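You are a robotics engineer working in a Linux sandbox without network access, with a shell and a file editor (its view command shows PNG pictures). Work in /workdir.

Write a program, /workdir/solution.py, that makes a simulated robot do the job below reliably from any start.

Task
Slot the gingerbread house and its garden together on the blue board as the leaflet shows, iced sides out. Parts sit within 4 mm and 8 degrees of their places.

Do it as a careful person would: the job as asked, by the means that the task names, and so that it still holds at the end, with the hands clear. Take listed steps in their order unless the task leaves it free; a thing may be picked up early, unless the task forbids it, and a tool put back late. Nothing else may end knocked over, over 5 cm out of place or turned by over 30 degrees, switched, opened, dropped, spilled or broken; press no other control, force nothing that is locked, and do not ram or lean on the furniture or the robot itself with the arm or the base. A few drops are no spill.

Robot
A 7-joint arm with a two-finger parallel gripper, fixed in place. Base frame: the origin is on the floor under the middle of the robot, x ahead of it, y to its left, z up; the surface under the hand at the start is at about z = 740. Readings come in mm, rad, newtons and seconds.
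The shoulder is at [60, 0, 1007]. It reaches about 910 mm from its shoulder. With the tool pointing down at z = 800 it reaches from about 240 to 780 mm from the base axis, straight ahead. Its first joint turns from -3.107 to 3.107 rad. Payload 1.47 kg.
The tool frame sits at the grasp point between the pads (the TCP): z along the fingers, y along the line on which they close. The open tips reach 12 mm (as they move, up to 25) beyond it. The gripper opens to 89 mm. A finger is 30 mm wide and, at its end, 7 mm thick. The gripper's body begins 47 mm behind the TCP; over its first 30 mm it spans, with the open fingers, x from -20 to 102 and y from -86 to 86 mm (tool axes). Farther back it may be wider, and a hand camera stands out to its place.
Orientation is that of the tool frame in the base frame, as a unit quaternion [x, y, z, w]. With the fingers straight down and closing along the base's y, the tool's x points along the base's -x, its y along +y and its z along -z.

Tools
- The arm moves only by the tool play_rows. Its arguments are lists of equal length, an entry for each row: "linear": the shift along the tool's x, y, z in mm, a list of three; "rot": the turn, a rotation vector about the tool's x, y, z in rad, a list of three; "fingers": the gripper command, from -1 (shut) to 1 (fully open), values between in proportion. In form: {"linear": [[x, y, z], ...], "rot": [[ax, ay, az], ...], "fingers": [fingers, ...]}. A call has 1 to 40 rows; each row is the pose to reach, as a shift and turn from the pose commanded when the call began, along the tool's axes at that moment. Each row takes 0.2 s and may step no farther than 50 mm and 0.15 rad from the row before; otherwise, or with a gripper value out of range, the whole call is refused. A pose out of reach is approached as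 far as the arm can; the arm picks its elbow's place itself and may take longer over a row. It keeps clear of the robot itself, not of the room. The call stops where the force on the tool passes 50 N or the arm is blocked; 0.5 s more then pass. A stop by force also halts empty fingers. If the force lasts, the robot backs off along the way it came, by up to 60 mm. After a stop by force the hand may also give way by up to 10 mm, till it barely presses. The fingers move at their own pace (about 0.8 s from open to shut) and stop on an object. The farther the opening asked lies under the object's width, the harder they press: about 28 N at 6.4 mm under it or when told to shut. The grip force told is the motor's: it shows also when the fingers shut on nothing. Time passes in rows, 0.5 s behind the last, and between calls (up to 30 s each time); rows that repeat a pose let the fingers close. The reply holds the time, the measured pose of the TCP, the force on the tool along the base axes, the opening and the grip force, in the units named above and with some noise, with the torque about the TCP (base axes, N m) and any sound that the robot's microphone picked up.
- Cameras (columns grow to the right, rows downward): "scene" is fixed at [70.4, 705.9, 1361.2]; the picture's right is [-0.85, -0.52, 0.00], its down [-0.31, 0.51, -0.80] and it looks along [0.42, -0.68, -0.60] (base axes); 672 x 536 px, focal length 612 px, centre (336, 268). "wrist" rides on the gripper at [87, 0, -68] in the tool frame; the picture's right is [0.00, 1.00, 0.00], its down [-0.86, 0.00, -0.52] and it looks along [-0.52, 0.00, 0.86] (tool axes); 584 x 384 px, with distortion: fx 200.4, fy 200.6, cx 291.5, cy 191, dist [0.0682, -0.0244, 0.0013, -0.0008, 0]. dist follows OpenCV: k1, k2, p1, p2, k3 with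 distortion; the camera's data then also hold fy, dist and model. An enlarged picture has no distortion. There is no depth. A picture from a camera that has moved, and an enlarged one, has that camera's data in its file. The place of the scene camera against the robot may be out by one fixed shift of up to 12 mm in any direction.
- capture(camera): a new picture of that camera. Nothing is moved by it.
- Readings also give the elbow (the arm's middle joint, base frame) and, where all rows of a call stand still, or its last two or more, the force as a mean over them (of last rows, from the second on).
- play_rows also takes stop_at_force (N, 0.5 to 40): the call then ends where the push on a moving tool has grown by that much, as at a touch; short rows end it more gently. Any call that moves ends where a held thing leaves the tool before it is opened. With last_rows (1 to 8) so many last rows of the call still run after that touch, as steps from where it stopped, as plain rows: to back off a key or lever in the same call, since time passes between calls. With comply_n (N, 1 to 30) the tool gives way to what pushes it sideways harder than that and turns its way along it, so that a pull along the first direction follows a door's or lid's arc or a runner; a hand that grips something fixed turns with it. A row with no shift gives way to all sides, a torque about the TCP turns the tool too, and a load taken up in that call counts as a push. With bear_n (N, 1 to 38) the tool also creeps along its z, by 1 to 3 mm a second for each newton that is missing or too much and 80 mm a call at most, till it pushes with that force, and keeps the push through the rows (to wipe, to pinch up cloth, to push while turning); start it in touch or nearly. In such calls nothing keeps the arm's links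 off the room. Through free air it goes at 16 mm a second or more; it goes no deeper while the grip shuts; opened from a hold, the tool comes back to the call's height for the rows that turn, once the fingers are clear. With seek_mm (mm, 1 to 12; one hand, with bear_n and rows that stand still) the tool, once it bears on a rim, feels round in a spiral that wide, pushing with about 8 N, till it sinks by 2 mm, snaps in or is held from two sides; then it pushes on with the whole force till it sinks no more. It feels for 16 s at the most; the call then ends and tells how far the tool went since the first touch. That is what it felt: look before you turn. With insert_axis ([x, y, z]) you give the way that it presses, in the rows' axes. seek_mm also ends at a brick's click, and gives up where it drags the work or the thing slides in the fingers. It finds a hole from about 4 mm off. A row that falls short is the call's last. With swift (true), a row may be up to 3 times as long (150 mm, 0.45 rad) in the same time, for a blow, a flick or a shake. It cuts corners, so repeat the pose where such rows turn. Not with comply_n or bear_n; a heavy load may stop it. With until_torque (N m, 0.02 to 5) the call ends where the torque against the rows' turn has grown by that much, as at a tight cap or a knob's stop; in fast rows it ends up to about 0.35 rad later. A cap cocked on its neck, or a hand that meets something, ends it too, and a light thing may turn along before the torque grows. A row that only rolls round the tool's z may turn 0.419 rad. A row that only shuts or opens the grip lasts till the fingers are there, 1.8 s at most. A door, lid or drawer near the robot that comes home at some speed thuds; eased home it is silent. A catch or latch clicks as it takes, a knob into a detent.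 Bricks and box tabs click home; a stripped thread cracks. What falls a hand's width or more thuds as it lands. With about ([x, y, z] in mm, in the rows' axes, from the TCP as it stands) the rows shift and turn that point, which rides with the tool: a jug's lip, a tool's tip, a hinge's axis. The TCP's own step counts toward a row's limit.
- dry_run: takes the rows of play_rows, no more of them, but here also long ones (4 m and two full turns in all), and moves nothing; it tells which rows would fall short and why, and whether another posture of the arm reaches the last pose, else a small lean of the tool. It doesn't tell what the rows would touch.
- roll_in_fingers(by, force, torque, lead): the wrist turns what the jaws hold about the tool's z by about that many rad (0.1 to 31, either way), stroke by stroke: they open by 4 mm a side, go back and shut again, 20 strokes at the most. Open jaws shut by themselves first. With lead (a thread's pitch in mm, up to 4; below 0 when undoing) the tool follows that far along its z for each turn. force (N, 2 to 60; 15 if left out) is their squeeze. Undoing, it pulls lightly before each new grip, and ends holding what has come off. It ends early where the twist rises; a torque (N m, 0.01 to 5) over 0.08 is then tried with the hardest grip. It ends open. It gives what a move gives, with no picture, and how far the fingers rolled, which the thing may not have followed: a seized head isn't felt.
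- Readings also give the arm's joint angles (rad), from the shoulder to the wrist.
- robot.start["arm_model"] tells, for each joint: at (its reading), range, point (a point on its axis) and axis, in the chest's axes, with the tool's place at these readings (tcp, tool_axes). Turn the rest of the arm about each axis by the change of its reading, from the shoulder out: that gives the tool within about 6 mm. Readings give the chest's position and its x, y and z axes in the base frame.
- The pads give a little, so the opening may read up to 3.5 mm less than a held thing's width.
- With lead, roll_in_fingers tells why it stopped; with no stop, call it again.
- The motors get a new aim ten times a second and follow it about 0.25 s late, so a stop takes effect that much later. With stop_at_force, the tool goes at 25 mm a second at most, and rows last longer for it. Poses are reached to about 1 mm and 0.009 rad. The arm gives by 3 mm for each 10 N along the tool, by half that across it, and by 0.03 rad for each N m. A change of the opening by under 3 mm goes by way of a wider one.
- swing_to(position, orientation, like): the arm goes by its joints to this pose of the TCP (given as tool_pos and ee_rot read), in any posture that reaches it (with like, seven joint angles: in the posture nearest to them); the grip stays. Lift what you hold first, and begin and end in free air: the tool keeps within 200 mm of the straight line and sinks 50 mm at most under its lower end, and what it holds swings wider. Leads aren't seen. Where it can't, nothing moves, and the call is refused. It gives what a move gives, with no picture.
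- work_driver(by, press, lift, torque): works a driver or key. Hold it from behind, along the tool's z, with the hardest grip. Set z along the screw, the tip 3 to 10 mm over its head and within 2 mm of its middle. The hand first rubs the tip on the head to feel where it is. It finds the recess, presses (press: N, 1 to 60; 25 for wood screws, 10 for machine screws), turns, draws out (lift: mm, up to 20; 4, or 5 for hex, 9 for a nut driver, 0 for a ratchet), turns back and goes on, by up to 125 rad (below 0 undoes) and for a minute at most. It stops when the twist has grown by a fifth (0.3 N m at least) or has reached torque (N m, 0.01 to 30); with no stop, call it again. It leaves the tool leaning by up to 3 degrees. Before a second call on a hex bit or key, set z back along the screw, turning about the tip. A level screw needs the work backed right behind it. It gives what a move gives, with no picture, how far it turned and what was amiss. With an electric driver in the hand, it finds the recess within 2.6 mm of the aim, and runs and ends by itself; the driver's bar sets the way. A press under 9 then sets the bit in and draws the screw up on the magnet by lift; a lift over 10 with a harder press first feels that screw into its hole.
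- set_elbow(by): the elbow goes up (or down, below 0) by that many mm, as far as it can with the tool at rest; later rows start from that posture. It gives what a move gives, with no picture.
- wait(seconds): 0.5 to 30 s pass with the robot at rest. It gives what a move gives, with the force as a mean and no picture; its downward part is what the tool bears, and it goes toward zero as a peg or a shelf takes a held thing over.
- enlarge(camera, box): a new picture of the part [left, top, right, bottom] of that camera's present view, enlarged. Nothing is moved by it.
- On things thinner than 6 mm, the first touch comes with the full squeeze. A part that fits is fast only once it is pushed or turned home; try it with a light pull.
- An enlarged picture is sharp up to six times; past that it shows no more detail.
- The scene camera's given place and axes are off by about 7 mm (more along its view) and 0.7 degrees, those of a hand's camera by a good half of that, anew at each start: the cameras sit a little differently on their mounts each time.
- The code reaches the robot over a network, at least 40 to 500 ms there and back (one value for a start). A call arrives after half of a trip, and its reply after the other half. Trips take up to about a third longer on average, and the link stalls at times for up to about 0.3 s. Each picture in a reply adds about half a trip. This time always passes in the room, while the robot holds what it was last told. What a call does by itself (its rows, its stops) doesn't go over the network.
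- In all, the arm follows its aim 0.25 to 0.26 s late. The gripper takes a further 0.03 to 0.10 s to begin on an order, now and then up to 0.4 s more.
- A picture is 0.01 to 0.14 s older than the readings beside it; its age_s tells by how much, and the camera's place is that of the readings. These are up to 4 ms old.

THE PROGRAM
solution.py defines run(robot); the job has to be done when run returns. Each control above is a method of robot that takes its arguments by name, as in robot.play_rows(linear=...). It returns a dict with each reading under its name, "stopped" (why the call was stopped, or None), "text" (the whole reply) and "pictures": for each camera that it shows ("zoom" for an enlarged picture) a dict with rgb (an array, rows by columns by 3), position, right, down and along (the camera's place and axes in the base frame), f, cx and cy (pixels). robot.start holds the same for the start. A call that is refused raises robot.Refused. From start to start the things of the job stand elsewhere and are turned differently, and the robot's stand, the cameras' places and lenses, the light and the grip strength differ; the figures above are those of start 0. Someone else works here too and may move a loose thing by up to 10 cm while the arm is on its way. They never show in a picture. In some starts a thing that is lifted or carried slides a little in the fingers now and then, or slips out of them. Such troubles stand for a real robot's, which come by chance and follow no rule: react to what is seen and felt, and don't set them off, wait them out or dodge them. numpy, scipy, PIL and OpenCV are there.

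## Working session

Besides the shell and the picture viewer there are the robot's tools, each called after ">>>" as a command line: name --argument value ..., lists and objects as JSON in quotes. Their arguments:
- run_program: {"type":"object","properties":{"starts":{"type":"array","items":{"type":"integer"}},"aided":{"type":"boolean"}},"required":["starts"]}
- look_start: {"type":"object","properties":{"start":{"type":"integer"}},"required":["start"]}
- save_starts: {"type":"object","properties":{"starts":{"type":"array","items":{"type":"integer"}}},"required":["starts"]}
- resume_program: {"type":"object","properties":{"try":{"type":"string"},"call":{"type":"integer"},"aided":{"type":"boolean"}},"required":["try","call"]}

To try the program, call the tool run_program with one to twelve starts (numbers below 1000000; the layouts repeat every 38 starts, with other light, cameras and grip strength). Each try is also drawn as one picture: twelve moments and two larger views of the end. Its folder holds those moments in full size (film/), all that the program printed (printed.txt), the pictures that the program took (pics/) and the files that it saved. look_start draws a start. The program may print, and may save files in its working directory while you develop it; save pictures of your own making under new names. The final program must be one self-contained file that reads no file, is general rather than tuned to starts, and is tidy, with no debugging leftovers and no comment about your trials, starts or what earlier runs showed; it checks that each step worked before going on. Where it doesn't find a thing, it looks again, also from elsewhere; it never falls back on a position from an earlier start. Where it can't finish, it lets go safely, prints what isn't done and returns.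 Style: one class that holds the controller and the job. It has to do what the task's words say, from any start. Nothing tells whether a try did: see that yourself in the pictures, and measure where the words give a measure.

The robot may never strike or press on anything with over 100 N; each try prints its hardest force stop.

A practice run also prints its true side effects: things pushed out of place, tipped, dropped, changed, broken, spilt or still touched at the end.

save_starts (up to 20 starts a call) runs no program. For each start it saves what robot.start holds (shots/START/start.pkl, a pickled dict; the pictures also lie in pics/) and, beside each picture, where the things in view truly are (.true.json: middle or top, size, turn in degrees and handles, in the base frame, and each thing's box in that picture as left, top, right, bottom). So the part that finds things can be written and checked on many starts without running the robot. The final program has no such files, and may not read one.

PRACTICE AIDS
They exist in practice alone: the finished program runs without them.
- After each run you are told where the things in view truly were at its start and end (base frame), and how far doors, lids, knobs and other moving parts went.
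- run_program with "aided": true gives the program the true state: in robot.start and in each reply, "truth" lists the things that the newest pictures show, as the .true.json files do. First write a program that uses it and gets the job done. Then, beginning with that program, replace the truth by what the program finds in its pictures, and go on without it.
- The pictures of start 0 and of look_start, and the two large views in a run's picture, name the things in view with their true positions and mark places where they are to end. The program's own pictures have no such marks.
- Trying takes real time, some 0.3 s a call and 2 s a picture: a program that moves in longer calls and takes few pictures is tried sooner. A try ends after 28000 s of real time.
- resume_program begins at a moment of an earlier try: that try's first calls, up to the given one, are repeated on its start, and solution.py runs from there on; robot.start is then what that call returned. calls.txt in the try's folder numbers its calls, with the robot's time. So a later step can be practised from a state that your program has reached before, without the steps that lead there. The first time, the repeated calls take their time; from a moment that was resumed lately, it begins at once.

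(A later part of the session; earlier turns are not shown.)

```bash
cd /workdir; cat src/a_mesh.py src/b_kit.py src/c_kin.py src/d_hand.py
```

```text
from collections import namedtuple
from itertools import combinations, product
from types import SimpleNamespace

import cv2
import numpy as np
from scipy.ndimage import binary_erosion, gaussian_filter1d
from scipy.spatial import cKDTree
from scipy.spatial.transform import Rotation


# ---------------------------------------------------------------- poses (4 x 4 matrices, mm)

def pose(position=(0, 0, 0), rotation=None):
    matrix = np.eye(4)
    matrix[:3, 3] = position
    if rotation is not None:
        matrix[:3, :3] = rotation
    return matrix


def shift(x=0.0, y=0.0, z=0.0):
    return pose((x, y, z))


def turn(axis, degrees):
    return pose(rotation=Rotation.from_euler(axis, degrees, degrees=True).as_matrix())


def nudge(six):
    """The pose of a shift (mm) and a rotation vector (rad)."""
    return pose(six[:3], Rotation.from_rotvec(six[3:]).as_matrix())


def as_six(matrix):
    return np.r_[matrix[:3, 3], Rotation.from_matrix(matrix[:3, :3]).as_rotvec()]


def inverse(matrix):
    return pose(-matrix[:3, :3].T @ matrix[:3, 3], matrix[:3, :3].T)


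def apply(matrix, points):
    return np.asarray(points, float) @ matrix[:3, :3].T + matrix[:3, 3]


def unit(vectors):
    return vectors / np.maximum(np.linalg.norm(vectors, axis=-1, keepdims=True), 1e-12)


def heading(matrix):
    """The turn of a pose's x axis about the vertical, in degrees."""
    return np.degrees(np.arctan2(matrix[1, 0], matrix[0, 0]))


def gap_between(a, b):
    """Distance (mm) and angle (degrees) between two poses."""
    six = as_six(inverse(a) @ b)
    return np.linalg.norm(six[:3]), np.degrees(np.linalg.norm(six[3:]))


# ---------------------------------------------------------------- solids

TABLE, BLUE, WHITE, WOOD, BISCUIT, GREEN, RED, BLACK = range(8)

# triangles with their colours; edges with the normals of the two faces that meet there
Mesh = namedtuple("Mesh", "triangles colours edges flanks")


def triangulate(ring):
    """Cuts a flat polygon into triangles by clipping its ears."""
    normal = np.cross(ring, np.roll(ring, -1, axis=0)).sum(axis=0)
    left, triangles = list(range(len(ring))), []
    while len(left) > 3:
        for k in range(len(left)):
            ear = [left[k - 1], left[k], left[(k + 1) % len(left)]]
            corners, others = ring[ear], ring[[i for i in left if i not in ear]]
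            sides = np.roll(corners, -1, axis=0) - corners
            inside = (np.cross(sides[:, None], others - corners[:, None]) @ normal >= 0).all(axis=0)
            if np.cross(sides[0], sides[1]) @ normal > 0 and not inside.any():
                break
        triangles.append(ear)
        del left[k]
    return triangles + [left]


def loft(rings, colour, closed=True):
    """The solid through flat rings of equally many corners, each anticlockwise seen from the next one."""
    rings = np.asarray(rings, float)
    count, size = rings.shape[:2]
    points = rings.reshape(-1, 3)
    faces = [[r * size + i, r * size + (i + 1) % size, (r + 1) * size + (i + 1) % size, (r + 1) * size + i]
             for r in range(count - 1) for i in range(size)]
    if closed:
        faces += [list(range(size))[::-1], list(range((count - 1) * size, count * size))]
    triangles, flanks = [], {}
    for face in faces:
        ring = points[face]
        normal = unit(np.cross(ring, np.roll(ring, -1, axis=0)).sum(axis=0))
        triangles += [ring[t] for t in (triangulate(ring) if len(face) > 4 else ([0, 1, 2], [0, 2, 3]))]
        for a, b in zip(face, face[1:] + face[:1]):
            flanks.setdefault((min(a, b), max(a, b)), []).append(normal)
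    return Mesh(np.array(triangles), np.full(len(triangles), colour), points[np.array(list(flanks))],
                np.array([(normals[0], normals[-1] * (1 if len(normals) > 1 else -1)) for normals in flanks.values()]))


def join(meshes):
    return Mesh(*(np.concatenate(fields) for fields in zip(*meshes)))


def moved(mesh, matrix):
    return Mesh(apply(matrix, mesh.triangles), mesh.colours, apply(matrix, mesh.edges), mesh.flanks @ matrix[:3, :3].T)


def block(x, y, length, width, foot, top, colour, bevel=0.0):
    """An upright box with its middle at x, y and a bevel round its top."""
    def ring(inset, z):
        return [(x + sx * (length / 2 - inset), y + sy * (width / 2 - inset), z)
                for sx, sy in ((-1, -1), (1, -1), (1, 1), (-1, 1))]
    return loft([ring(0, foot), ring(0, top - bevel)] + ([ring(bevel, top)] if bevel else []), colour)


def slab(length, width, thickness, radius, colour):
    """A box with rounded edges, the middle of its top at the origin."""
    def ring(inset, z):
        cut = 0.59 * (radius - inset) + 0.1
        half = [(length / 2 - inset, cut + inset - width / 2), (length / 2 - inset, width / 2 - inset - cut),
                (length / 2 - inset - cut, width / 2 - inset), (cut + inset - length / 2, width / 2 - inset)]
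        return [(side * x, side * y, z) for side in (1, -1) for x, y in half]
    arc = [(radius * (1 - np.sin(t)), radius * (1 - np.cos(t))) for t in np.radians((0, 30, 60, 90))]
    return loft([ring(inset, rise - thickness) for inset, rise in arc] + [ring(inset, -drop) for inset, drop in arc[::-1]],
                colour)


def lathe(profile, colour, x=0.0, y=0.0, sides=16, closed=True):
    """A turned solid from (radius, height) pairs."""
    angles = (np.arange(sides) + 0.5) * 2 * np.pi / sides
    return loft([np.c_[x + r * np.cos(angles), y + r * np.sin(angles), np.full(sides, z)] for r, z in profile],
                colour, closed)


def plate(half_outline, colour, thickness=7.0):
    """An upright plate from the right half of its outline (x, z), given from the foot up. Its iced face looks to -y."""
    outline = list(half_outline) + [(-x, z) for x, z in half_outline[::-1] if x]
    return loft([[(x, y, z) for x, z in outline] for y in (thickness / 2, -thickness / 2)], colour)


def cast(mesh, origin, rays):
    """What rays from one point meet first: distance (in ray lengths), colour and face normal."""
    corners = (mesh.triangles - origin).astype(np.float32)
    normals = np.cross(corners[:, 1] - corners[:, 0], corners[:, 2] - corners[:, 0])
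    heights = (normals * corners[:, 0]).sum(axis=1)
    facing = heights < 0
    corners, normals, heights, colours = corners[facing], normals[facing], heights[facing], mesh.colours[facing]
    distance, colour, normal = np.full(len(rays), np.inf), np.full(len(rays), TABLE), np.zeros((len(rays), 3))
    rays = rays.astype(np.float32)
    within = np.ones((len(rays), len(corners)), bool)
    for k in range(3):
        within &= rays @ np.cross(corners[:, k], corners[:, k - 1]).T >= 0
    ray, face = np.nonzero(within)
    reach = heights[face] / np.minimum((rays[ray] * normals[face]).sum(axis=1), -1e-9)
    order = np.argsort(-reach)
    ray, face = ray[order], face[order]
    distance[ray], colour[ray], normal[ray] = reach[order], colours[face], unit(normals[face])
    return distance, colour, normal


# ---------------------------------------------------------------- the kit

SLOPE = 35.0                      # of the roof, degrees
PEG = np.array([37.6, 77.7])      # foot of a gable's peg (x, z)
BALL_RADIUS, STICK_LENGTH = 11.4, 56.5      # the length is taken from the ball's middle


def gable_outline():
    up, out = (np.array([-np.cos(np.radians(SLOPE)), np.sin(np.radians(SLOPE))]),
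               np.array([np.sin(np.radians(SLOPE)), np.cos(np.radians(SLOPE))]))
    peg = [tuple(PEG + a * up + b * out) for a, b in
           ((-4.6, 0), (-4.6, 10), (-2.8, 13.5), (2.8, 13.5), (4.6, 10), (4.6, 0))]
    return [(34, 0), (35.5, 3), (35.5, 35), (44.5, 35), (44.5, 3), (46, 0), (60, 0), (60, 62),
            *peg, (6, 99.8), (4.4, 96.5), (4.4, 86)]


def board_mesh():
    parts = [slab(260.5, 190.8, 10.3, 4.9, BLUE)]
    rails = [(-30, -33.3, 42, 5)]
    for s in (-1, 1):
        rails += [(-30 + s * 18.4, -27.8, 5, 6), (76, -66 + s * 6.5, 56, 5), (76 + s * 39.3, -66, 5, 12),
                  (86 + s * 33.3, 35, 5, 12)]
        for t in (-1, 1):
            rails += [(-30 + s * 40 + t * 6.5, 22, 5, 54), (-30 + s * 40, 22 + t * 61.3, 12, 5),
                      (86 + s * 16.5, 35 + t * 6.5, 15, 5)]
        parts.append(lathe([(9.2, 0), (7.7, 15.8), (3, 15.8), (3, 0)], WHITE, -30 + s * 36, -68, closed=False))
    return join(parts + [block(x, y, length + 0.8, width + 0.8, 0, 12, WHITE, 1.9) for x, y, length, width in rails])


def rack_mesh(slots, sockets=()):
    rails = [block(x, y + s * 7.2, length, 5, 0, 12, WOOD, 2) for _, x, y, length in slots for s in (-1, 1)]
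    return join([block(0, 0, 150, 220, -10, 0, WOOD, 2), *rails,
                 *(lathe([(9, 0), (7, 16)], WOOD, x, y) for x, y in sockets)])


def roof_mesh():
    outline = [(0, -60), (38, -60), (38, 60), (0, 60), (0, 45.3), (5.9, 45.3), (5.9, 34.7), (0, 34.7),
               (0, -34.7), (5.9, -34.7), (5.9, -45.3), (0, -45.3)]
    half = loft([[(x, y, z) for x, y in outline] for z in (0, 7)], BISCUIT)
    return join([half, moved(half, turn("z", 180)), lathe([(10.5, 7), (10.3, 19.2), (7.6, 24.2), (3, 26)], RED)])


def lollipop_mesh():
    """The ball's middle is the origin and the stick points along -z."""
    borders = (167, 153, 125.6, 108.3, 81, 64, 35, 2)
    bands = [lathe([(BALL_RADIUS * np.sin(t), BALL_RADIUS * np.cos(t)) for t in np.radians(np.linspace(low, high, 3))],
                   RED if k % 2 else WHITE, closed=False) for k, (low, high) in enumerate(zip(borders, borders[1:]))]
    stick = lathe([(1, -STICK_LENGTH), (2.1, 1 - STICK_LENGTH), (2.5, 2.5 - STICK_LENGTH), (2.5, -11)], WHITE, sides=10)
    return join([*bands, stick])


TREE_SIDE = [(30, 0), (30, 14), (21, 30), (26, 30), (15, 52), (20, 52)]

# What stands in the racks: (kind, x, y, length of the rails).
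SLOTS = {
    "wall rack": [("wall", 0, -90, 54), ("wall", 0, -33, 54), ("gable", 0, 27.5, 54), ("gable", 0, 88, 54)],
    "garden rack": [("door", -53, -90, 24), ("fence", 30, -90, 52), ("ridge", 0, -33, 52),
                    ("short tree", -40, 27, 44), ("tall tree", 40, 27, 44)],
}

MESHES = {
    "board": board_mesh(),
    "wall rack": rack_mesh(SLOTS["wall rack"]),
    "garden rack": rack_mesh(SLOTS["garden rack"], [(-36, 85), (36, 85)]),
    "wall": plate([(58, 0), (58, 68), (46, 68), (44.5, 65), (44.5, 34), (35.5, 34), (35.5, 65), (34, 68)], BISCUIT),
    "gable": plate(gable_outline(), BISCUIT),
    "ridge": plate([(34, 0), (35.4, 3.5), (35.4, 6), (44.6, 6), (44.6, 3.5), (46, 0), (54, 0), (54, 36), (12, 36),
                    (12, 60), (15, 60), (15, 68)], BISCUIT),
    "door": plate([(15, 0), *((15 * np.cos(t), 35 + 15 * np.sin(t)) for t in np.radians(np.arange(0, 90, 15))),
                   (0, 50)], RED),
    "fence": plate([(36, 0), (36, 30), (27, 40), (18, 30), (9, 40), (0, 30)], BISCUIT),
    "short tree": plate([*TREE_SIDE, (15, 60), (6, 60), (4.4, 57), (4.4, 30)], GREEN),
    "tall tree": plate([(4.4, 31), (4.4, 3), (6, 0), *TREE_SIDE, (0, 84)], GREEN),
    "roof": roof_mesh(),
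    "lollipop": lollipop_mesh(),
}


# ---------------------------------------------------------------- the arm's kinematics

def forward(model, joints):
    """For n joint vectors: the tool's poses (n, 4, 4) and each joint's point and axis (n, 7, 3)."""
    joints = np.atleast_2d(joints)
    rotation, offset = np.tile(np.eye(3), (len(joints), 1, 1)), np.zeros((len(joints), 3))
    points, axes = [], []
    for k in range(7):
        points.append(rotation @ model.points[k] + offset)
        axes.append(rotation @ model.axes[k])
        angle = (joints[:, k] - model.at[k])[:, None, None]
        skew = np.cross(np.eye(3), model.axes[k])
        rotation = rotation @ (np.eye(3) + np.sin(angle) * skew + (1 - np.cos(angle)) * (skew @ skew))
        offset = points[-1] - rotation @ model.points[k]
    tools = np.tile(np.eye(4), (len(joints), 1, 1))
    tools[:, :3, :3], tools[:, :3, 3] = rotation @ model.tool[:3, :3], rotation @ model.tool[:3, 3] + offset
    return tools, np.stack(points, axis=1), np.stack(axes, axis=1)


def solve_joints(model, goals, joints, steps=40):
    """Joint vectors for n tool poses, near the given ones and off the joints' ends, and how far each falls short (mm)."""
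    joints, lever = np.array(joints, float), 300.0
    low, high = model.range.T
    for step in range(steps + 1):
        tools, points, axes = forward(model, joints)
        twist = Rotation.from_matrix(goals[:, :3, :3] @ tools[:, :3, :3].transpose(0, 2, 1)).as_rotvec()
        error = np.c_[(goals[:, :3, 3] - tools[:, :3, 3]) / lever, twist]
        if step == steps:
            return joints, np.linalg.norm(error, axis=1) * lever
        jacobian = np.concatenate([np.cross(axes, tools[:, None, :3, 3] - points) / lever, axes], axis=2)
        wish = 0.6 * (np.clip(joints, low + 0.45, high - 0.45) - joints)
        wish[:, [2, 4]] -= 0.08 * joints[:, [2, 4]]
        wish *= step < steps - 6
        rest = error - np.einsum("nk,nki->ni", wish, jacobian)
        gram = jacobian.transpose(0, 2, 1) @ jacobian + 1e-3 * np.eye(6)
        change = wish + (jacobian @ np.linalg.solve(gram, rest[..., None]))[..., 0]
        change /= np.maximum(1, np.abs(change).max(axis=1, keepdims=True) / 0.4)
        joints = np.clip(joints + change, low + 0.03, high - 0.03)


def arm_model(start):
    given, chest = start["arm_model"], pose(start["chest position"], np.array(start["chest axes"]).T)
    return SimpleNamespace(at=np.array(given["at"]), range=np.array(given["range"]),
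                           points=apply(chest, given["point"]), axes=unit(np.array(given["axis"]) @ chest[:3, :3].T),
                           tool=chest @ pose(given["tcp"], Rotation.from_matrix(np.array(given["tool_axes"]).T).as_matrix()))


def beyond_reach(model, tools):
    """By how many mm the arm is too short for tool poses (below 0: to spare)."""
    hub = tools[..., :3, 3] - 247 * tools[..., :3, 2] - model.points[1]
    along = (hub * tools[..., :3, 2]).sum(axis=-1)
    aside = np.sqrt(np.maximum((hub ** 2).sum(axis=-1) - along ** 2, 0))
    return np.hypot(along, aside - 76) - 649


def within_reach(model, tool, spare=14):
    """The tool pose, drawn toward the robot as far as it takes to reach it."""
    inward = np.r_[unit(model.points[1, :2] - tool[:2, 3]), 0]
    tools = np.tile(tool, (100, 1, 1))
    tools[:, :3, 3] += np.arange(100)[:, None] * 4 * inward
    return tools[(beyond_reach(model, tools) < -spare).argmax()]


def posture(model, tool, near=None):
    """The handiest joint angles for a tool pose, and their cost (infinite if there are none)."""
    bearing = np.arctan2(*(tool[:2, 3] - 150 * tool[:2, 2] - model.points[1, :2])[::-1])
    seeds = [(bearing + swivel, 0.2, -swivel, 1.8, 0, 1.2, roll) for swivel in (0, -0.6, 0.6) for roll in (-2.3, 0, 2.3)]
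    joints, short = solve_joints(model, np.tile(tool, (len(seeds), 1, 1)), seeds)
    margins = np.minimum(joints - model.range[:, 0], model.range[:, 1] - joints)
    costs = 0.4 * np.abs(joints[:, [2, 4]]).sum(axis=1) + 5 * np.maximum(0.35 - margins, 0).sum(axis=1)
    if near is not None:
        costs += 0.1 * np.abs(joints - near).sum(axis=1)
    costs[short > 1.5] = np.inf
    return joints[costs.argmin()], costs.min()


# ---------------------------------------------------------------- the hand

DOWN = turn("y", 180)       # the tool with its fingers down and its camera toward the robot
UP = np.array([0.0, 0.0, 1.0])
WIDEST = 89.0


def tip_depth(opening):
    """How far the fingertips reach beyond the TCP."""
    return np.sqrt(55 ** 2 - (opening / 2 - 8.5) ** 2) - 29.6


def hand_boxes(opening):
    """The hand as boxes (lowest and highest corner, tool frame). The first four are the fingers."""
    half, tip = opening / 2, tip_depth(opening)
    wide = 55 + 0.75 * half
    fingers = [((-16, half, tip - 40), (16, half + 7, tip)), ((-9, half, tip - 44), (9, half + 14, tip - 8))]
    links = [((-14, half + 7, -47), (14, half + 14 + (wide - half - 14) * k / 3, tip - 43 + (k - 1) * (1 - tip) / 3))
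             for k in (1, 2, 3)] + [((-14, 0, -75), (14, wide, -47))]
    boxes = [box for low, high in fingers + links
             for box in ((low, high), ((low[0], -high[1], low[2]), (high[0], -low[1], high[2])))]
    return np.array(boxes + [((-26, -51, -80), (26, 51, -47)), ((-38, -51, -160), (38, 51, -80)),
                             ((-58, -17, -122), (-33, 17, -82)), ((-48, -48, -290), (48, 48, -160)),
                             ((72, -28, -101), (110, 28, -62)), ((36, -15, -128), (84, 15, -90))], float)


def hand_mesh(opening, whole=False):
    """The whole hand, or as much of it as its own camera can see."""
    return join([block(*(low + high)[:2] / 2, *(high - low)[:2], low[2], high[2], BLACK)
                 for low, high in hand_boxes(opening)[:None if whole else -5]])


def box_corners(boxes):
    return np.concatenate([np.where(high, boxes[:, 1], boxes[:, 0]) for high in product((False, True), repeat=3)])


HAND_CORNERS = box_corners(hand_boxes(30))


def box_gaps(boxes, points):
    """For each box the least distance to any of some points, along the boxes' axes; 30 mm at the most."""
    points = points[((points > boxes.min(axis=(0, 1)) - 30) & (points < boxes.max(axis=(0, 1)) + 30)).all(axis=1)]
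    return np.maximum(boxes[:, None, 0] - points, points - boxes[:, None, 1]).max(axis=2).min(axis=1, initial=30)


def surface_points(mesh, spacing):
    """Points all over a mesh, closer together along its edges."""
    a, b, c = mesh.triangles.transpose(1, 0, 2)
    areas = np.linalg.norm(np.cross(b - a, c - a), axis=1) / 2
    chance = np.random.default_rng(0)
    faces = chance.choice(len(areas), int(areas.sum() / spacing ** 2), p=areas / areas.sum())
    inner = (mesh.triangles[faces] * chance.dirichlet((1, 1, 1), len(faces))[..., None]).sum(axis=1)
    rims = [np.linspace(p, q, int(2 * np.linalg.norm(q - p) / spacing) + 1, endpoint=False) for p, q in mesh.edges]
    points = np.concatenate([inner, *rims])
    return points[np.unique((2 * points / spacing).round(), axis=0, return_index=True)[1]]
```

```bash
cd /workdir; cat src/e_vision.py src/f_find.py
```

```text
# ---------------------------------------------------------------- pictures

# For each colour: log(red / green), log(blue / green) and log(brightness), all taken against the table.
PALETTE = np.array([(0, 0, 0), (-0.33, 0.19, 0), (0, 0, 0.3), (0.14, -0.25, -0.1), (0.42, -0.45, -0.5),
                    (-0.44, -0.42, -0.5), (0.75, 0.08, -0.5), (0, 0, -1.2)], np.float32)
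CHANNEL_WEIGHTS = np.array([1, 1, 0.35], np.float32)


def make_thing(kind, place, mesh=None, base=None):
    """Something on the table; base is the rack or board that it stands in."""
    return SimpleNamespace(kind=kind, pose=place, mesh=mesh or MESHES[kind], base=base, support=0.0, latest=0.0)


def extent(thing, margin):
    """The corners of a box round a thing."""
    box = [thing.mesh.edges.min(axis=(0, 1)) - margin, thing.mesh.edges.max(axis=(0, 1)) + margin]
    return apply(thing.pose, box_corners(np.array([box])))


def world_mesh(things):
    return [moved(thing.mesh, thing.pose) for thing in things]


def camera_pose(picture):
    axes = np.array([picture["right"], picture["down"], picture["along"]]).T
    return pose(picture["position"], Rotation.from_matrix(axes).as_matrix())


def make_view(picture, mount, hand):
    """A picture with its camera. The mount's pose corrects the camera's given place; the hand is a mesh."""
    logs = np.log(picture["rgb"].astype(np.float32) + 10)
    image = np.dstack([logs[..., 0] - logs[..., 1], logs[..., 2] - logs[..., 1], logs.mean(axis=2)])
    lit = image[image[..., 2] > np.percentile(image[..., 2], 90) - 1][::7]
    for spread in (0.16, 0.08):
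        grey = lit[np.linalg.norm(lit[:, :2], axis=1) < spread]
        cast_off = np.median(grey, axis=0) if len(grey) > 50 else 0
        image, lit = image - cast_off, lit - cast_off
    return SimpleNamespace(image=image, given=camera_pose(picture), mount=mount, hand=hand, focal=picture["f"],
                           centre=np.array([picture["cx"], picture["cy"]]) - 0.5, size=np.array(image.shape[1::-1]))


def camera(view):
    return view.given @ view.mount.pose


def project(view, points):
    """Pixels and depths of points."""
    local = apply(inverse(camera(view)), points)
    return view.centre + view.focal * local[..., :2] / np.maximum(local[..., 2:], 1.0), local[..., 2]


def rays_through(view, pixels):
    """The camera's place, and rays of unit depth."""
    place = camera(view)
    return place[:3, 3], np.c_[(pixels - view.centre) / view.focal, np.ones(len(pixels))] @ place[:3, :3].T


def on_level(view, pixels, z):
    origin, rays = rays_through(view, np.atleast_2d(pixels))
    return origin + rays * (z - origin[2]) / np.minimum(rays[:, 2:], -1e-6)


def in_picture(view, pixels, margin=0):
    return ((pixels >= margin) & (pixels <= view.size - 1 - margin)).all(axis=-1)


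def colour_map(view):
    """The nearest colour of the palette for each pixel; white counts as table."""
    smooth = cv2.GaussianBlur(view.image, (0, 0), 0.8)
    strengths = np.array([1, 0.8, 1, 0.9, 0.9, 0.8, 0.6], np.float32)[:, None]
    labels = np.linalg.norm(smooth[..., None, :2] - PALETTE[:BLACK, :2] * strengths, axis=-1).argmin(axis=-1)
    return np.where((labels == TABLE) & (smooth[..., 2] < -0.8), BLACK, labels)


def shadow_map(view, meshes):
    """The pixels inside the convex outlines of meshes."""
    mask = np.zeros(view.image.shape[:2], np.uint8)
    for mesh in meshes:
        pixels, depth = project(view, mesh.edges.reshape(-1, 3))
        if (depth > 10).sum() > 2:
            cv2.fillConvexPoly(mask, cv2.convexHull(pixels[depth > 10].round().astype(np.int32)), 1)
    return cv2.dilate(mask, np.ones((5, 5), np.uint8)) > 0


def blobs(view, colours, known, z):
    """Patches of some colours outside the known meshes, as (spot, area in square mm) on the level z."""
    mask = np.isin(colour_map(view), colours) & ~shadow_map(view, known)
    mask = cv2.morphologyEx(mask.astype(np.uint8), cv2.MORPH_CLOSE, np.ones((5, 5), np.uint8))
    _, _, stats, middles = cv2.connectedComponentsWithStats(mask)
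    spots = on_level(view, middles[1:], z)
    return list(zip(spots, stats[1:, cv2.CC_STAT_AREA] * (project(view, spots)[1] / view.focal) ** 2))


def pixel_grid(view, mesh, count):
    """About so many pixels, spread evenly over the box round a mesh, and their spacing."""
    corners = project(view, mesh.edges.reshape(-1, 3))[0]
    low, high = corners.min(axis=0), corners.max(axis=0)
    step = max(1.0, np.sqrt(np.prod(high - low) / count))
    return np.mgrid[low[0]:high[0]:step, low[1]:high[1]:step].reshape(2, -1).T, step


def match(view, mesh, rest, spot, radius):
    """The likeliest poses of a mesh near a spot, judged by colour: its rest pose, turned about the vertical."""
    gains = np.full((8, 8), -1.0, np.float32)       # by expected and by seen colour
    gains[np.arange(8), np.arange(8)] = gains[WHITE, TABLE] = 1
    gains[BISCUIT, [WOOD, RED, TABLE]], gains[WOOD, BISCUIT], gains[:, BLACK] = (0.3, 0.3, -0.6), -0.2, 0
    labels = np.pad(colour_map(view), 1, constant_values=BLACK)
    middle, depth = project(view, spot)
    offsets = np.mgrid[-1:1:21j, -1:1:21j].reshape(2, -1).T * radius * view.focal / depth
    scores, poses = [], []
    for yaw in range(0, 360, 8):
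        guess = moved(mesh, shift(*spot) @ turn("z", yaw) @ rest)
        pixels, step = pixel_grid(view, guess, 900)
        colours = cast(guess, *rays_through(view, pixels))[1]
        pixels, colours = pixels[colours != TABLE], colours[colours != TABLE]
        columns, rows = np.clip(pixels + offsets[:, None] + 1.5, 0, view.size + 1).astype(int).transpose(2, 0, 1)
        score = gains[colours, labels[rows, columns]].sum(axis=1) * step ** 2
        scores.append(score.max())
        poses.append(shift(*on_level(view, middle + offsets[score.argmax()], spot[2])[0]) @ turn("z", yaw) @ rest)
    scores = np.array(scores)
    peaks = np.all([scores >= np.roll(scores, k) for k in range(-3, 4)], axis=0) & (scores > 0.6 * scores.max())
    return [poses[k] for k in np.argsort(-scores) if peaks[k]][:4]


# ---------------------------------------------------------------- fitting solids to the edges in pictures

def outline(view, mesh, scene):
    """Points on the edges of a mesh that show in a view of the scene, with the colours that meet there."""
    origin = camera(view)[:3, 3]
    facing = ((mesh.edges[:, :1] - origin) * mesh.flanks).sum(axis=2) < 0
    sharp = (mesh.flanks[:, 0] * mesh.flanks[:, 1]).sum(axis=1) < 0.6
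    edges = mesh.edges[(facing[:, 0] != facing[:, 1]) | (facing.all(axis=1) & sharp)]
    ends, depth = project(view, edges)
    lengths = np.linalg.norm(ends[:, 1] - ends[:, 0], axis=1) * (depth > 15).all(axis=1)
    spacing = np.clip(np.minimum(lengths, 400).sum() / 700, 4, 20)
    counts = np.minimum(np.diff(np.r_[0, np.floor(np.cumsum(lengths) / spacing)]), 150).astype(int)
    edge = np.repeat(np.arange(len(edges)), counts)
    along = (np.arange(len(edge)) - np.repeat(np.cumsum(counts) - counts, counts) + 0.5) / counts[edge]
    points = edges[edge, 0] + along[:, None] * (edges[edge, 1] - edges[edge, 0])
    pixels, depth = project(view, points)
    inside = in_picture(view, pixels, 4)
    points, pixels, depth = points[inside], pixels[inside], depth[inside]
    normals = unit(ends[edge[inside], 1] - ends[edge[inside], 0])[:, ::-1] * (-1, 1)
    hits = cast(scene, *rays_through(view, np.concatenate([pixels + k * normals for k in (0, -1.5, 1.5)])))
    (reach, _, _), (_, before, after), (_, face, next_face) = (np.split(field, 3) for field in hits)
    shows = ((reach > depth - 0.7) & (before != BLACK) & (after != BLACK)
             & ((before != after) | ((face * next_face).sum(axis=1) < 0.6)))
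    return SimpleNamespace(points=points[shows], pixels=pixels[shows], depth=depth[shows], normals=normals[shows],
                           change=unit((PALETTE[after] - PALETTE[before]) * CHANNEL_WEIGHTS)[shows])


def seek_edges(view, line, reach):
    """For each point of an outline: the offset (pixels) of the best fitting edge within reach, and its strength."""
    steps = np.arange(-reach - 3, reach + 4)
    profiles = 0
    for aside in (-1.5, 0, 1.5):
        grid = (line.pixels + aside * line.normals[:, ::-1] * (1, -1))[:, None] + steps[:, None] * line.normals[:, None]
        profiles += cv2.remap(view.image, grid.astype(np.float32), None, cv2.INTER_LINEAR,
                              borderMode=cv2.BORDER_REPLICATE) / 3
    slopes = gaussian_filter1d(profiles, 1.0, axis=1, order=1, mode="nearest") * CHANNEL_WEIGHTS
    response = np.where(line.change.any(axis=1)[:, None], (slopes * line.change[:, None]).sum(axis=2),
                        np.abs(slopes[..., 2]))
    left, middle, right = response[:, 2:-4], response[:, 3:-3], response[:, 4:-2]
    peaks = np.where((middle >= left) & (middle >= right), middle, 0)
    best = np.arange(len(peaks)), (peaks * np.exp(-0.6 * (steps[3:-3] / reach) ** 2)).argmax(axis=1)
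    bend = np.minimum(left[best] - 2 * middle[best] + right[best], -1e-9)
    return steps[3:-3][best[1]] + np.clip(0.5 * (left[best] - right[best]) / bend, -1, 1), peaks[best]


def edge_equations(view, thing, scene, free, doubt):
    """How the misses (pixels) along a thing's outline change with the poses of the free things and mounts."""
    line = outline(view, moved(thing.mesh, thing.pose), scene)
    if len(line.points) < 4:
        return None
    reach = int(np.clip(doubt * view.focal / np.median(line.depth), 3, 60))
    offsets, strength = seek_edges(view, line, reach)
    gradient = np.c_[line.normals * view.focal, ((view.centre - line.pixels) * line.normals).sum(axis=1)]
    gradient = gradient @ camera(view)[:3, :3].T / line.depth[:, None]
    jacobian = np.zeros((len(offsets), len(free), 6))
    for k, play in enumerate(free):
        if play.body is thing or play.body is view.mount:
            frame, sign = (thing.pose @ play.axes, 1) if play.body is thing else (camera(view), -1)
            jacobian[:, k] = sign * np.c_[gradient @ frame[:3, :3],
                                          np.cross(line.points - frame[:3, 3], gradient) @ frame[:3, :3]]
    telling = line.change.any(axis=1)
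    weights = np.clip(strength / 0.02, 0, 1) * (strength > 0.006) * np.where(telling, 1, 0.3)
    return SimpleNamespace(view=view, thing=thing, jacobian=jacobian.reshape(len(offsets), -1), offsets=offsets,
                           weights=weights, telling=telling, reach=reach)


def loose(body, spread, frame=None):
    """A thing or mount that may be off by the spread (mm, degrees) along and about a frame's axes, else the base's."""
    frame = shift(*body.pose[:3, 3]) if frame is None else frame
    return SimpleNamespace(body=body, axes=inverse(body.pose) @ frame, start=frame,
                           stiffness=1 / np.r_[spread[:3], np.radians(spread[3:])] ** 2)


def fit(views, free, others, doubt):
    """Moves loose things and camera mounts until the things' outlines lie on the edges in the views.

    The other things only hide them, and doubt (mm) tells how far off an edge may lie at first. Each loose thing gets
    its support: the share of its outline that the pictures bear out, in all views and in the latest one.
    """
    things = [play.body for play in free if hasattr(play.body, "mesh")]
    fixed = world_mesh(other for other in others if all(other is not thing for thing in things))
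    stiffness = np.concatenate([play.stiffness for play in free])
    for doubt in [*np.geomspace(doubt, 1.0, 2 + int(np.log2(doubt) * 1.3)), 0.7]:
        meshes = fixed + world_mesh(things)
        scenes = [join(meshes + [view.hand]) for view in views]
        sets = [edge_equations(view, thing, scene, free, doubt) for view, scene in zip(views, scenes) for thing in things]
        sets = [equations for equations in sets if equations]
        if not sets:
            break
        jacobian, offsets, weights = (np.concatenate([getattr(equations, name) for equations in sets])
                                      for name in ("jacobian", "offsets", "weights"))
        reaches = np.concatenate([np.full(len(equations.offsets), equations.reach) for equations in sets])
        strayed = np.concatenate([as_six(inverse(play.start) @ play.body.pose @ play.axes) for play in free])
        change = np.zeros(len(strayed))
        for k in range(8):
            scale = np.maximum(0.7, reaches / 3 * 0.8 ** k)
            trust = jacobian.T * (0.3 * weights / (scale ** 2 + (jacobian @ change - offsets) ** 2))
            change = np.linalg.solve(trust @ jacobian + np.diag(stiffness), trust @ offsets - stiffness * strayed)
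        for play, step in zip(free, change.reshape(-1, 6)):
            play.body.pose = nudge(as_six(play.body.pose @ play.axes @ nudge(step) @ inverse(play.axes)))

    def support(chosen):
        hits = [((np.abs(equations.jacobian @ change - equations.offsets) < 0.5 + equations.reach / 3)
                 * equations.weights)[equations.telling] for equations in chosen]
        return sum(hit.sum() for hit in hits) / max(sum(map(len, hits)), 15)

    for thing in things:
        own = [equations for equations in sets if equations.thing is thing]
        thing.support, thing.latest = support(own), support([each for each in own if each.view is views[-1]])


# ---------------------------------------------------------------- finding things

ON_TABLE = (30, 30, 3, 0.5, 0.5, 20)        # how far a thing that lies flat may be off its guessed pose
ANYHOW = (10, 10, 10, 15, 15, 15)
REACH = 980                                 # nothing farther from the robot counts


def is_part(thing):
    return thing.kind not in ("board", *SLOTS)


def grouped(base, riders):
    """One thing made of a base and what stands on it."""
    return make_thing(base.kind, base.pose, join([base.mesh] + [moved(rider.mesh, inverse(base.pose) @ rider.pose)
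                                                                for rider in riders]))


def rack_parts(rack):
    return [make_thing(kind, rack.pose @ shift(x, y), base=rack) for kind, x, y, _ in SLOTS.get(rack.kind, ())]


def unexplained(views, colours, known, z):
    """Patches of some colours that no known thing accounts for, as (view, spot, area)."""
    meshes = world_mesh(thing for thing in known if is_part(thing) or thing.mesh.colours[0] in colours)
    return [(view, spot, area) for view in views for spot, area in blobs(view, colours, meshes, z)
            if spot[0] > 100 and np.hypot(*spot[:2]) < REACH]


def find_solid(views, thing, rests, known, table):
    """Looks for a thing in one of its rest poses on the table, and moves it there. Tells whether it was found."""
    colours = [BLUE] if BLUE in thing.mesh.colours else [WOOD, BISCUIT, GREEN, RED]
    best = None
    for rest in rests:
        corners = apply(rest, thing.mesh.edges[:, 0])
        lift, size = table - corners[:, 2].min(), np.ptp(corners[:, :2], axis=0)
        middle = shift(*-(corners.min(axis=0) + corners.max(axis=0))[:2] / 2) @ rest
        patches = [(abs(np.log(area / size.prod())), view, spot)
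                   for view, spot, area in unexplained(views, colours, known, lift) if area > 0.3 * size.prod()]
        tried = []
        for _, view, spot in sorted(patches, key=lambda patch: patch[0])[:8]:
            if sum(np.linalg.norm(spot - other) < 0.3 * size.max() for other in tried) > 1:
                continue
            tried.append(spot)
            for guess in match(view, thing.mesh, middle, spot, 0.3 * size.max()):
                trial = make_thing(thing.kind, guess, thing.mesh)
                fit(views, [loose(trial, ON_TABLE)], known, 0.06 * size.max() + 4)
                if best is None or trial.support > best.support:
                    best = trial
            if best and best.support > 0.7:
                break
    if best is None or best.support < 0.45:
        return False
    thing.pose, thing.support = best.pose, best.support
    return True


def sample(view, image, points):
    """An image's values where points (n, m, 3) show in a view."""
    return cv2.remap(image, project(view, points)[0].astype(np.float32), None, cv2.INTER_LINEAR)


def find_lollipop(views, spot, known, table):
    """The lollipop whose ball is near a spot, or None."""
    centres = np.mgrid[-24:25:2, -24:25:2, 0:25:3].reshape(3, 25, -1).transpose(1, 2, 0)
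    centres = centres + (*spot[:2], table + BALL_RADIUS)
    redness = -0.002 * centres[..., 2]
    for view in views:
        red = (colour_map(view) == RED) & ~shadow_map(view, world_mesh(filter(is_part, known)))
        blur = 0.6 * BALL_RADIUS * view.focal / max(project(view, spot)[1], 50)
        redness += sample(view, cv2.GaussianBlur(red.astype(np.float32), (0, 0), blur), centres)
    ball = centres.reshape(-1, 3)[redness.argmax()]
    guesses = np.array([shift(*ball) @ turn("z", yaw) @ turn("x", tilt)
                        for yaw in range(0, 360, 4) for tilt in range(57, 114, 8)])
    ridge = 0
    for view in views:
        whiteness = cv2.GaussianBlur(view.image[..., 2] - 1.5 * np.linalg.norm(view.image[..., :2], axis=2), (0, 0), 1)
        sticks = ball - guesses[:, None, :3, 2] * np.arange(14, STICK_LENGTH - 2, 2)[:, None]
        aside = 4.5 * unit(np.cross(guesses[:, :3, 2], ball - camera(view)[:3, 3]))[:, None]
        middle, left, right = (sample(view, whiteness, sticks + k * aside) for k in (0, -1, 1))
        ridge += np.clip(middle - np.maximum(left, right), -0.05, 0.25).mean(axis=1)
    trials = []
    for _ in range(3):
        trials.append(make_thing("lollipop", guesses[ridge.argmax()]))
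        ridge[guesses[:, :3, 2] @ trials[-1].pose[:3, 2] > 0.9] = -1
        fit(views, [loose(trials[-1], ANYHOW)], known, 4)
    best = max(trials, key=lambda trial: trial.support)
    return best if best.support > 0.45 else None


def icing_share(view, thing, others):
    """How much of the face that a plate turns to a view is white, and how many square mm of that face show."""
    mesh = moved(thing.mesh, thing.pose)
    pixels, step = pixel_grid(view, mesh, 9000)
    origin, rays = rays_through(view, pixels)
    depth, _, normals = cast(mesh, origin, rays)
    nearest = cast(join(world_mesh(other for other in others if other is not thing) + [view.hand]), origin, rays)[0]
    face = (np.abs(normals @ thing.pose[:3, 1]) > 0.99) & (depth < nearest) & in_picture(view, pixels)
    if not face.any():
        return 0.0, 0.0
    grain = step * np.median(depth[face]) / view.focal
    face = binary_erosion(face.reshape(len(np.unique(pixels[:, 0])), -1), iterations=int(1.5 / grain) + 1).ravel()
    seen = view.image[tuple(pixels[face].round().astype(int).T[::-1])]
    return (seen[:, 0] < 0.2).sum() / max(len(seen), 1), len(seen) * grain ** 2


def nearest_approach(first, second):
    """For pairs of rays (origin, directions): the points where they pass closest, and the gaps there."""
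    (a, u), (b, v) = first, second
    across = np.cross(u, v)
    square = (across ** 2).sum(axis=1, keepdims=True) + 1e-12
    p = a + u * (np.cross(b - a, v) * across).sum(axis=1, keepdims=True) / square
    q = b + v * (np.cross(b - a, u) * across).sum(axis=1, keepdims=True) / square
    return (p + q) / 2, np.linalg.norm(p - q, axis=1)


def find_leaflet(views, table):
    """The leaflet on its stand as a slab, from printed marks that two views share; None if there are too few."""
    sift = cv2.SIFT_create(contrastThreshold=0.02)
    marks = [sift.detectAndCompute(cv2.normalize(view.image[..., 2], None, 0, 255, cv2.NORM_MINMAX, cv2.CV_8U), None)
             for view in views]
    points = np.zeros((0, 3))
    for i, k in combinations(range(len(views)), 2):
        pairs = [(marks[i][0][best.queryIdx].pt, marks[k][0][best.trainIdx].pt)
                 for best, second in cv2.BFMatcher().knnMatch(marks[i][1], marks[k][1], k=2)
                 if best.distance < 0.85 * second.distance]
        pairs = np.array(pairs).reshape(-1, 2, 2)
        found, gaps = nearest_approach(rays_through(views[i], pairs[:, 0]), rays_through(views[k], pairs[:, 1]))
        points = np.r_[points, found[(gaps < 12) & (np.abs(found[:, 2] - table - 165) < 150)]]
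    if len(points) < 12:
        return None
    corners = points[np.random.default_rng(0).integers(len(points), size=(2000, 3))]
    normals = unit(np.cross(corners[:, 1] - corners[:, 0], corners[:, 2] - corners[:, 0]))
    near = np.abs(((points - corners[:, :1]) * normals[:, None]).sum(axis=2)) < 7
    points = points[near[(near.sum(axis=1) * (np.abs(np.abs(normals[:, 2]) - 0.45) < 0.35)).argmax()]]
    if len(points) < 12:
        return None
    normal = np.linalg.svd(points - points.mean(axis=0))[2][2]
    normal *= np.sign(normal[2])
    across = unit(np.cross((0, 0, 1), normal))
    up = np.cross(normal, across)
    foot = points.mean(axis=0) - up * (points[:, 2].mean() - table) / up[2]
    left, right = np.percentile((points - foot) @ across, (3, 97)) + (-50, 50)
    return make_thing("leaflet", pose(foot, np.c_[across, up, normal]),
                      block((left + right) / 2, 160, right - left, 330, -10, 2, WHITE))
```

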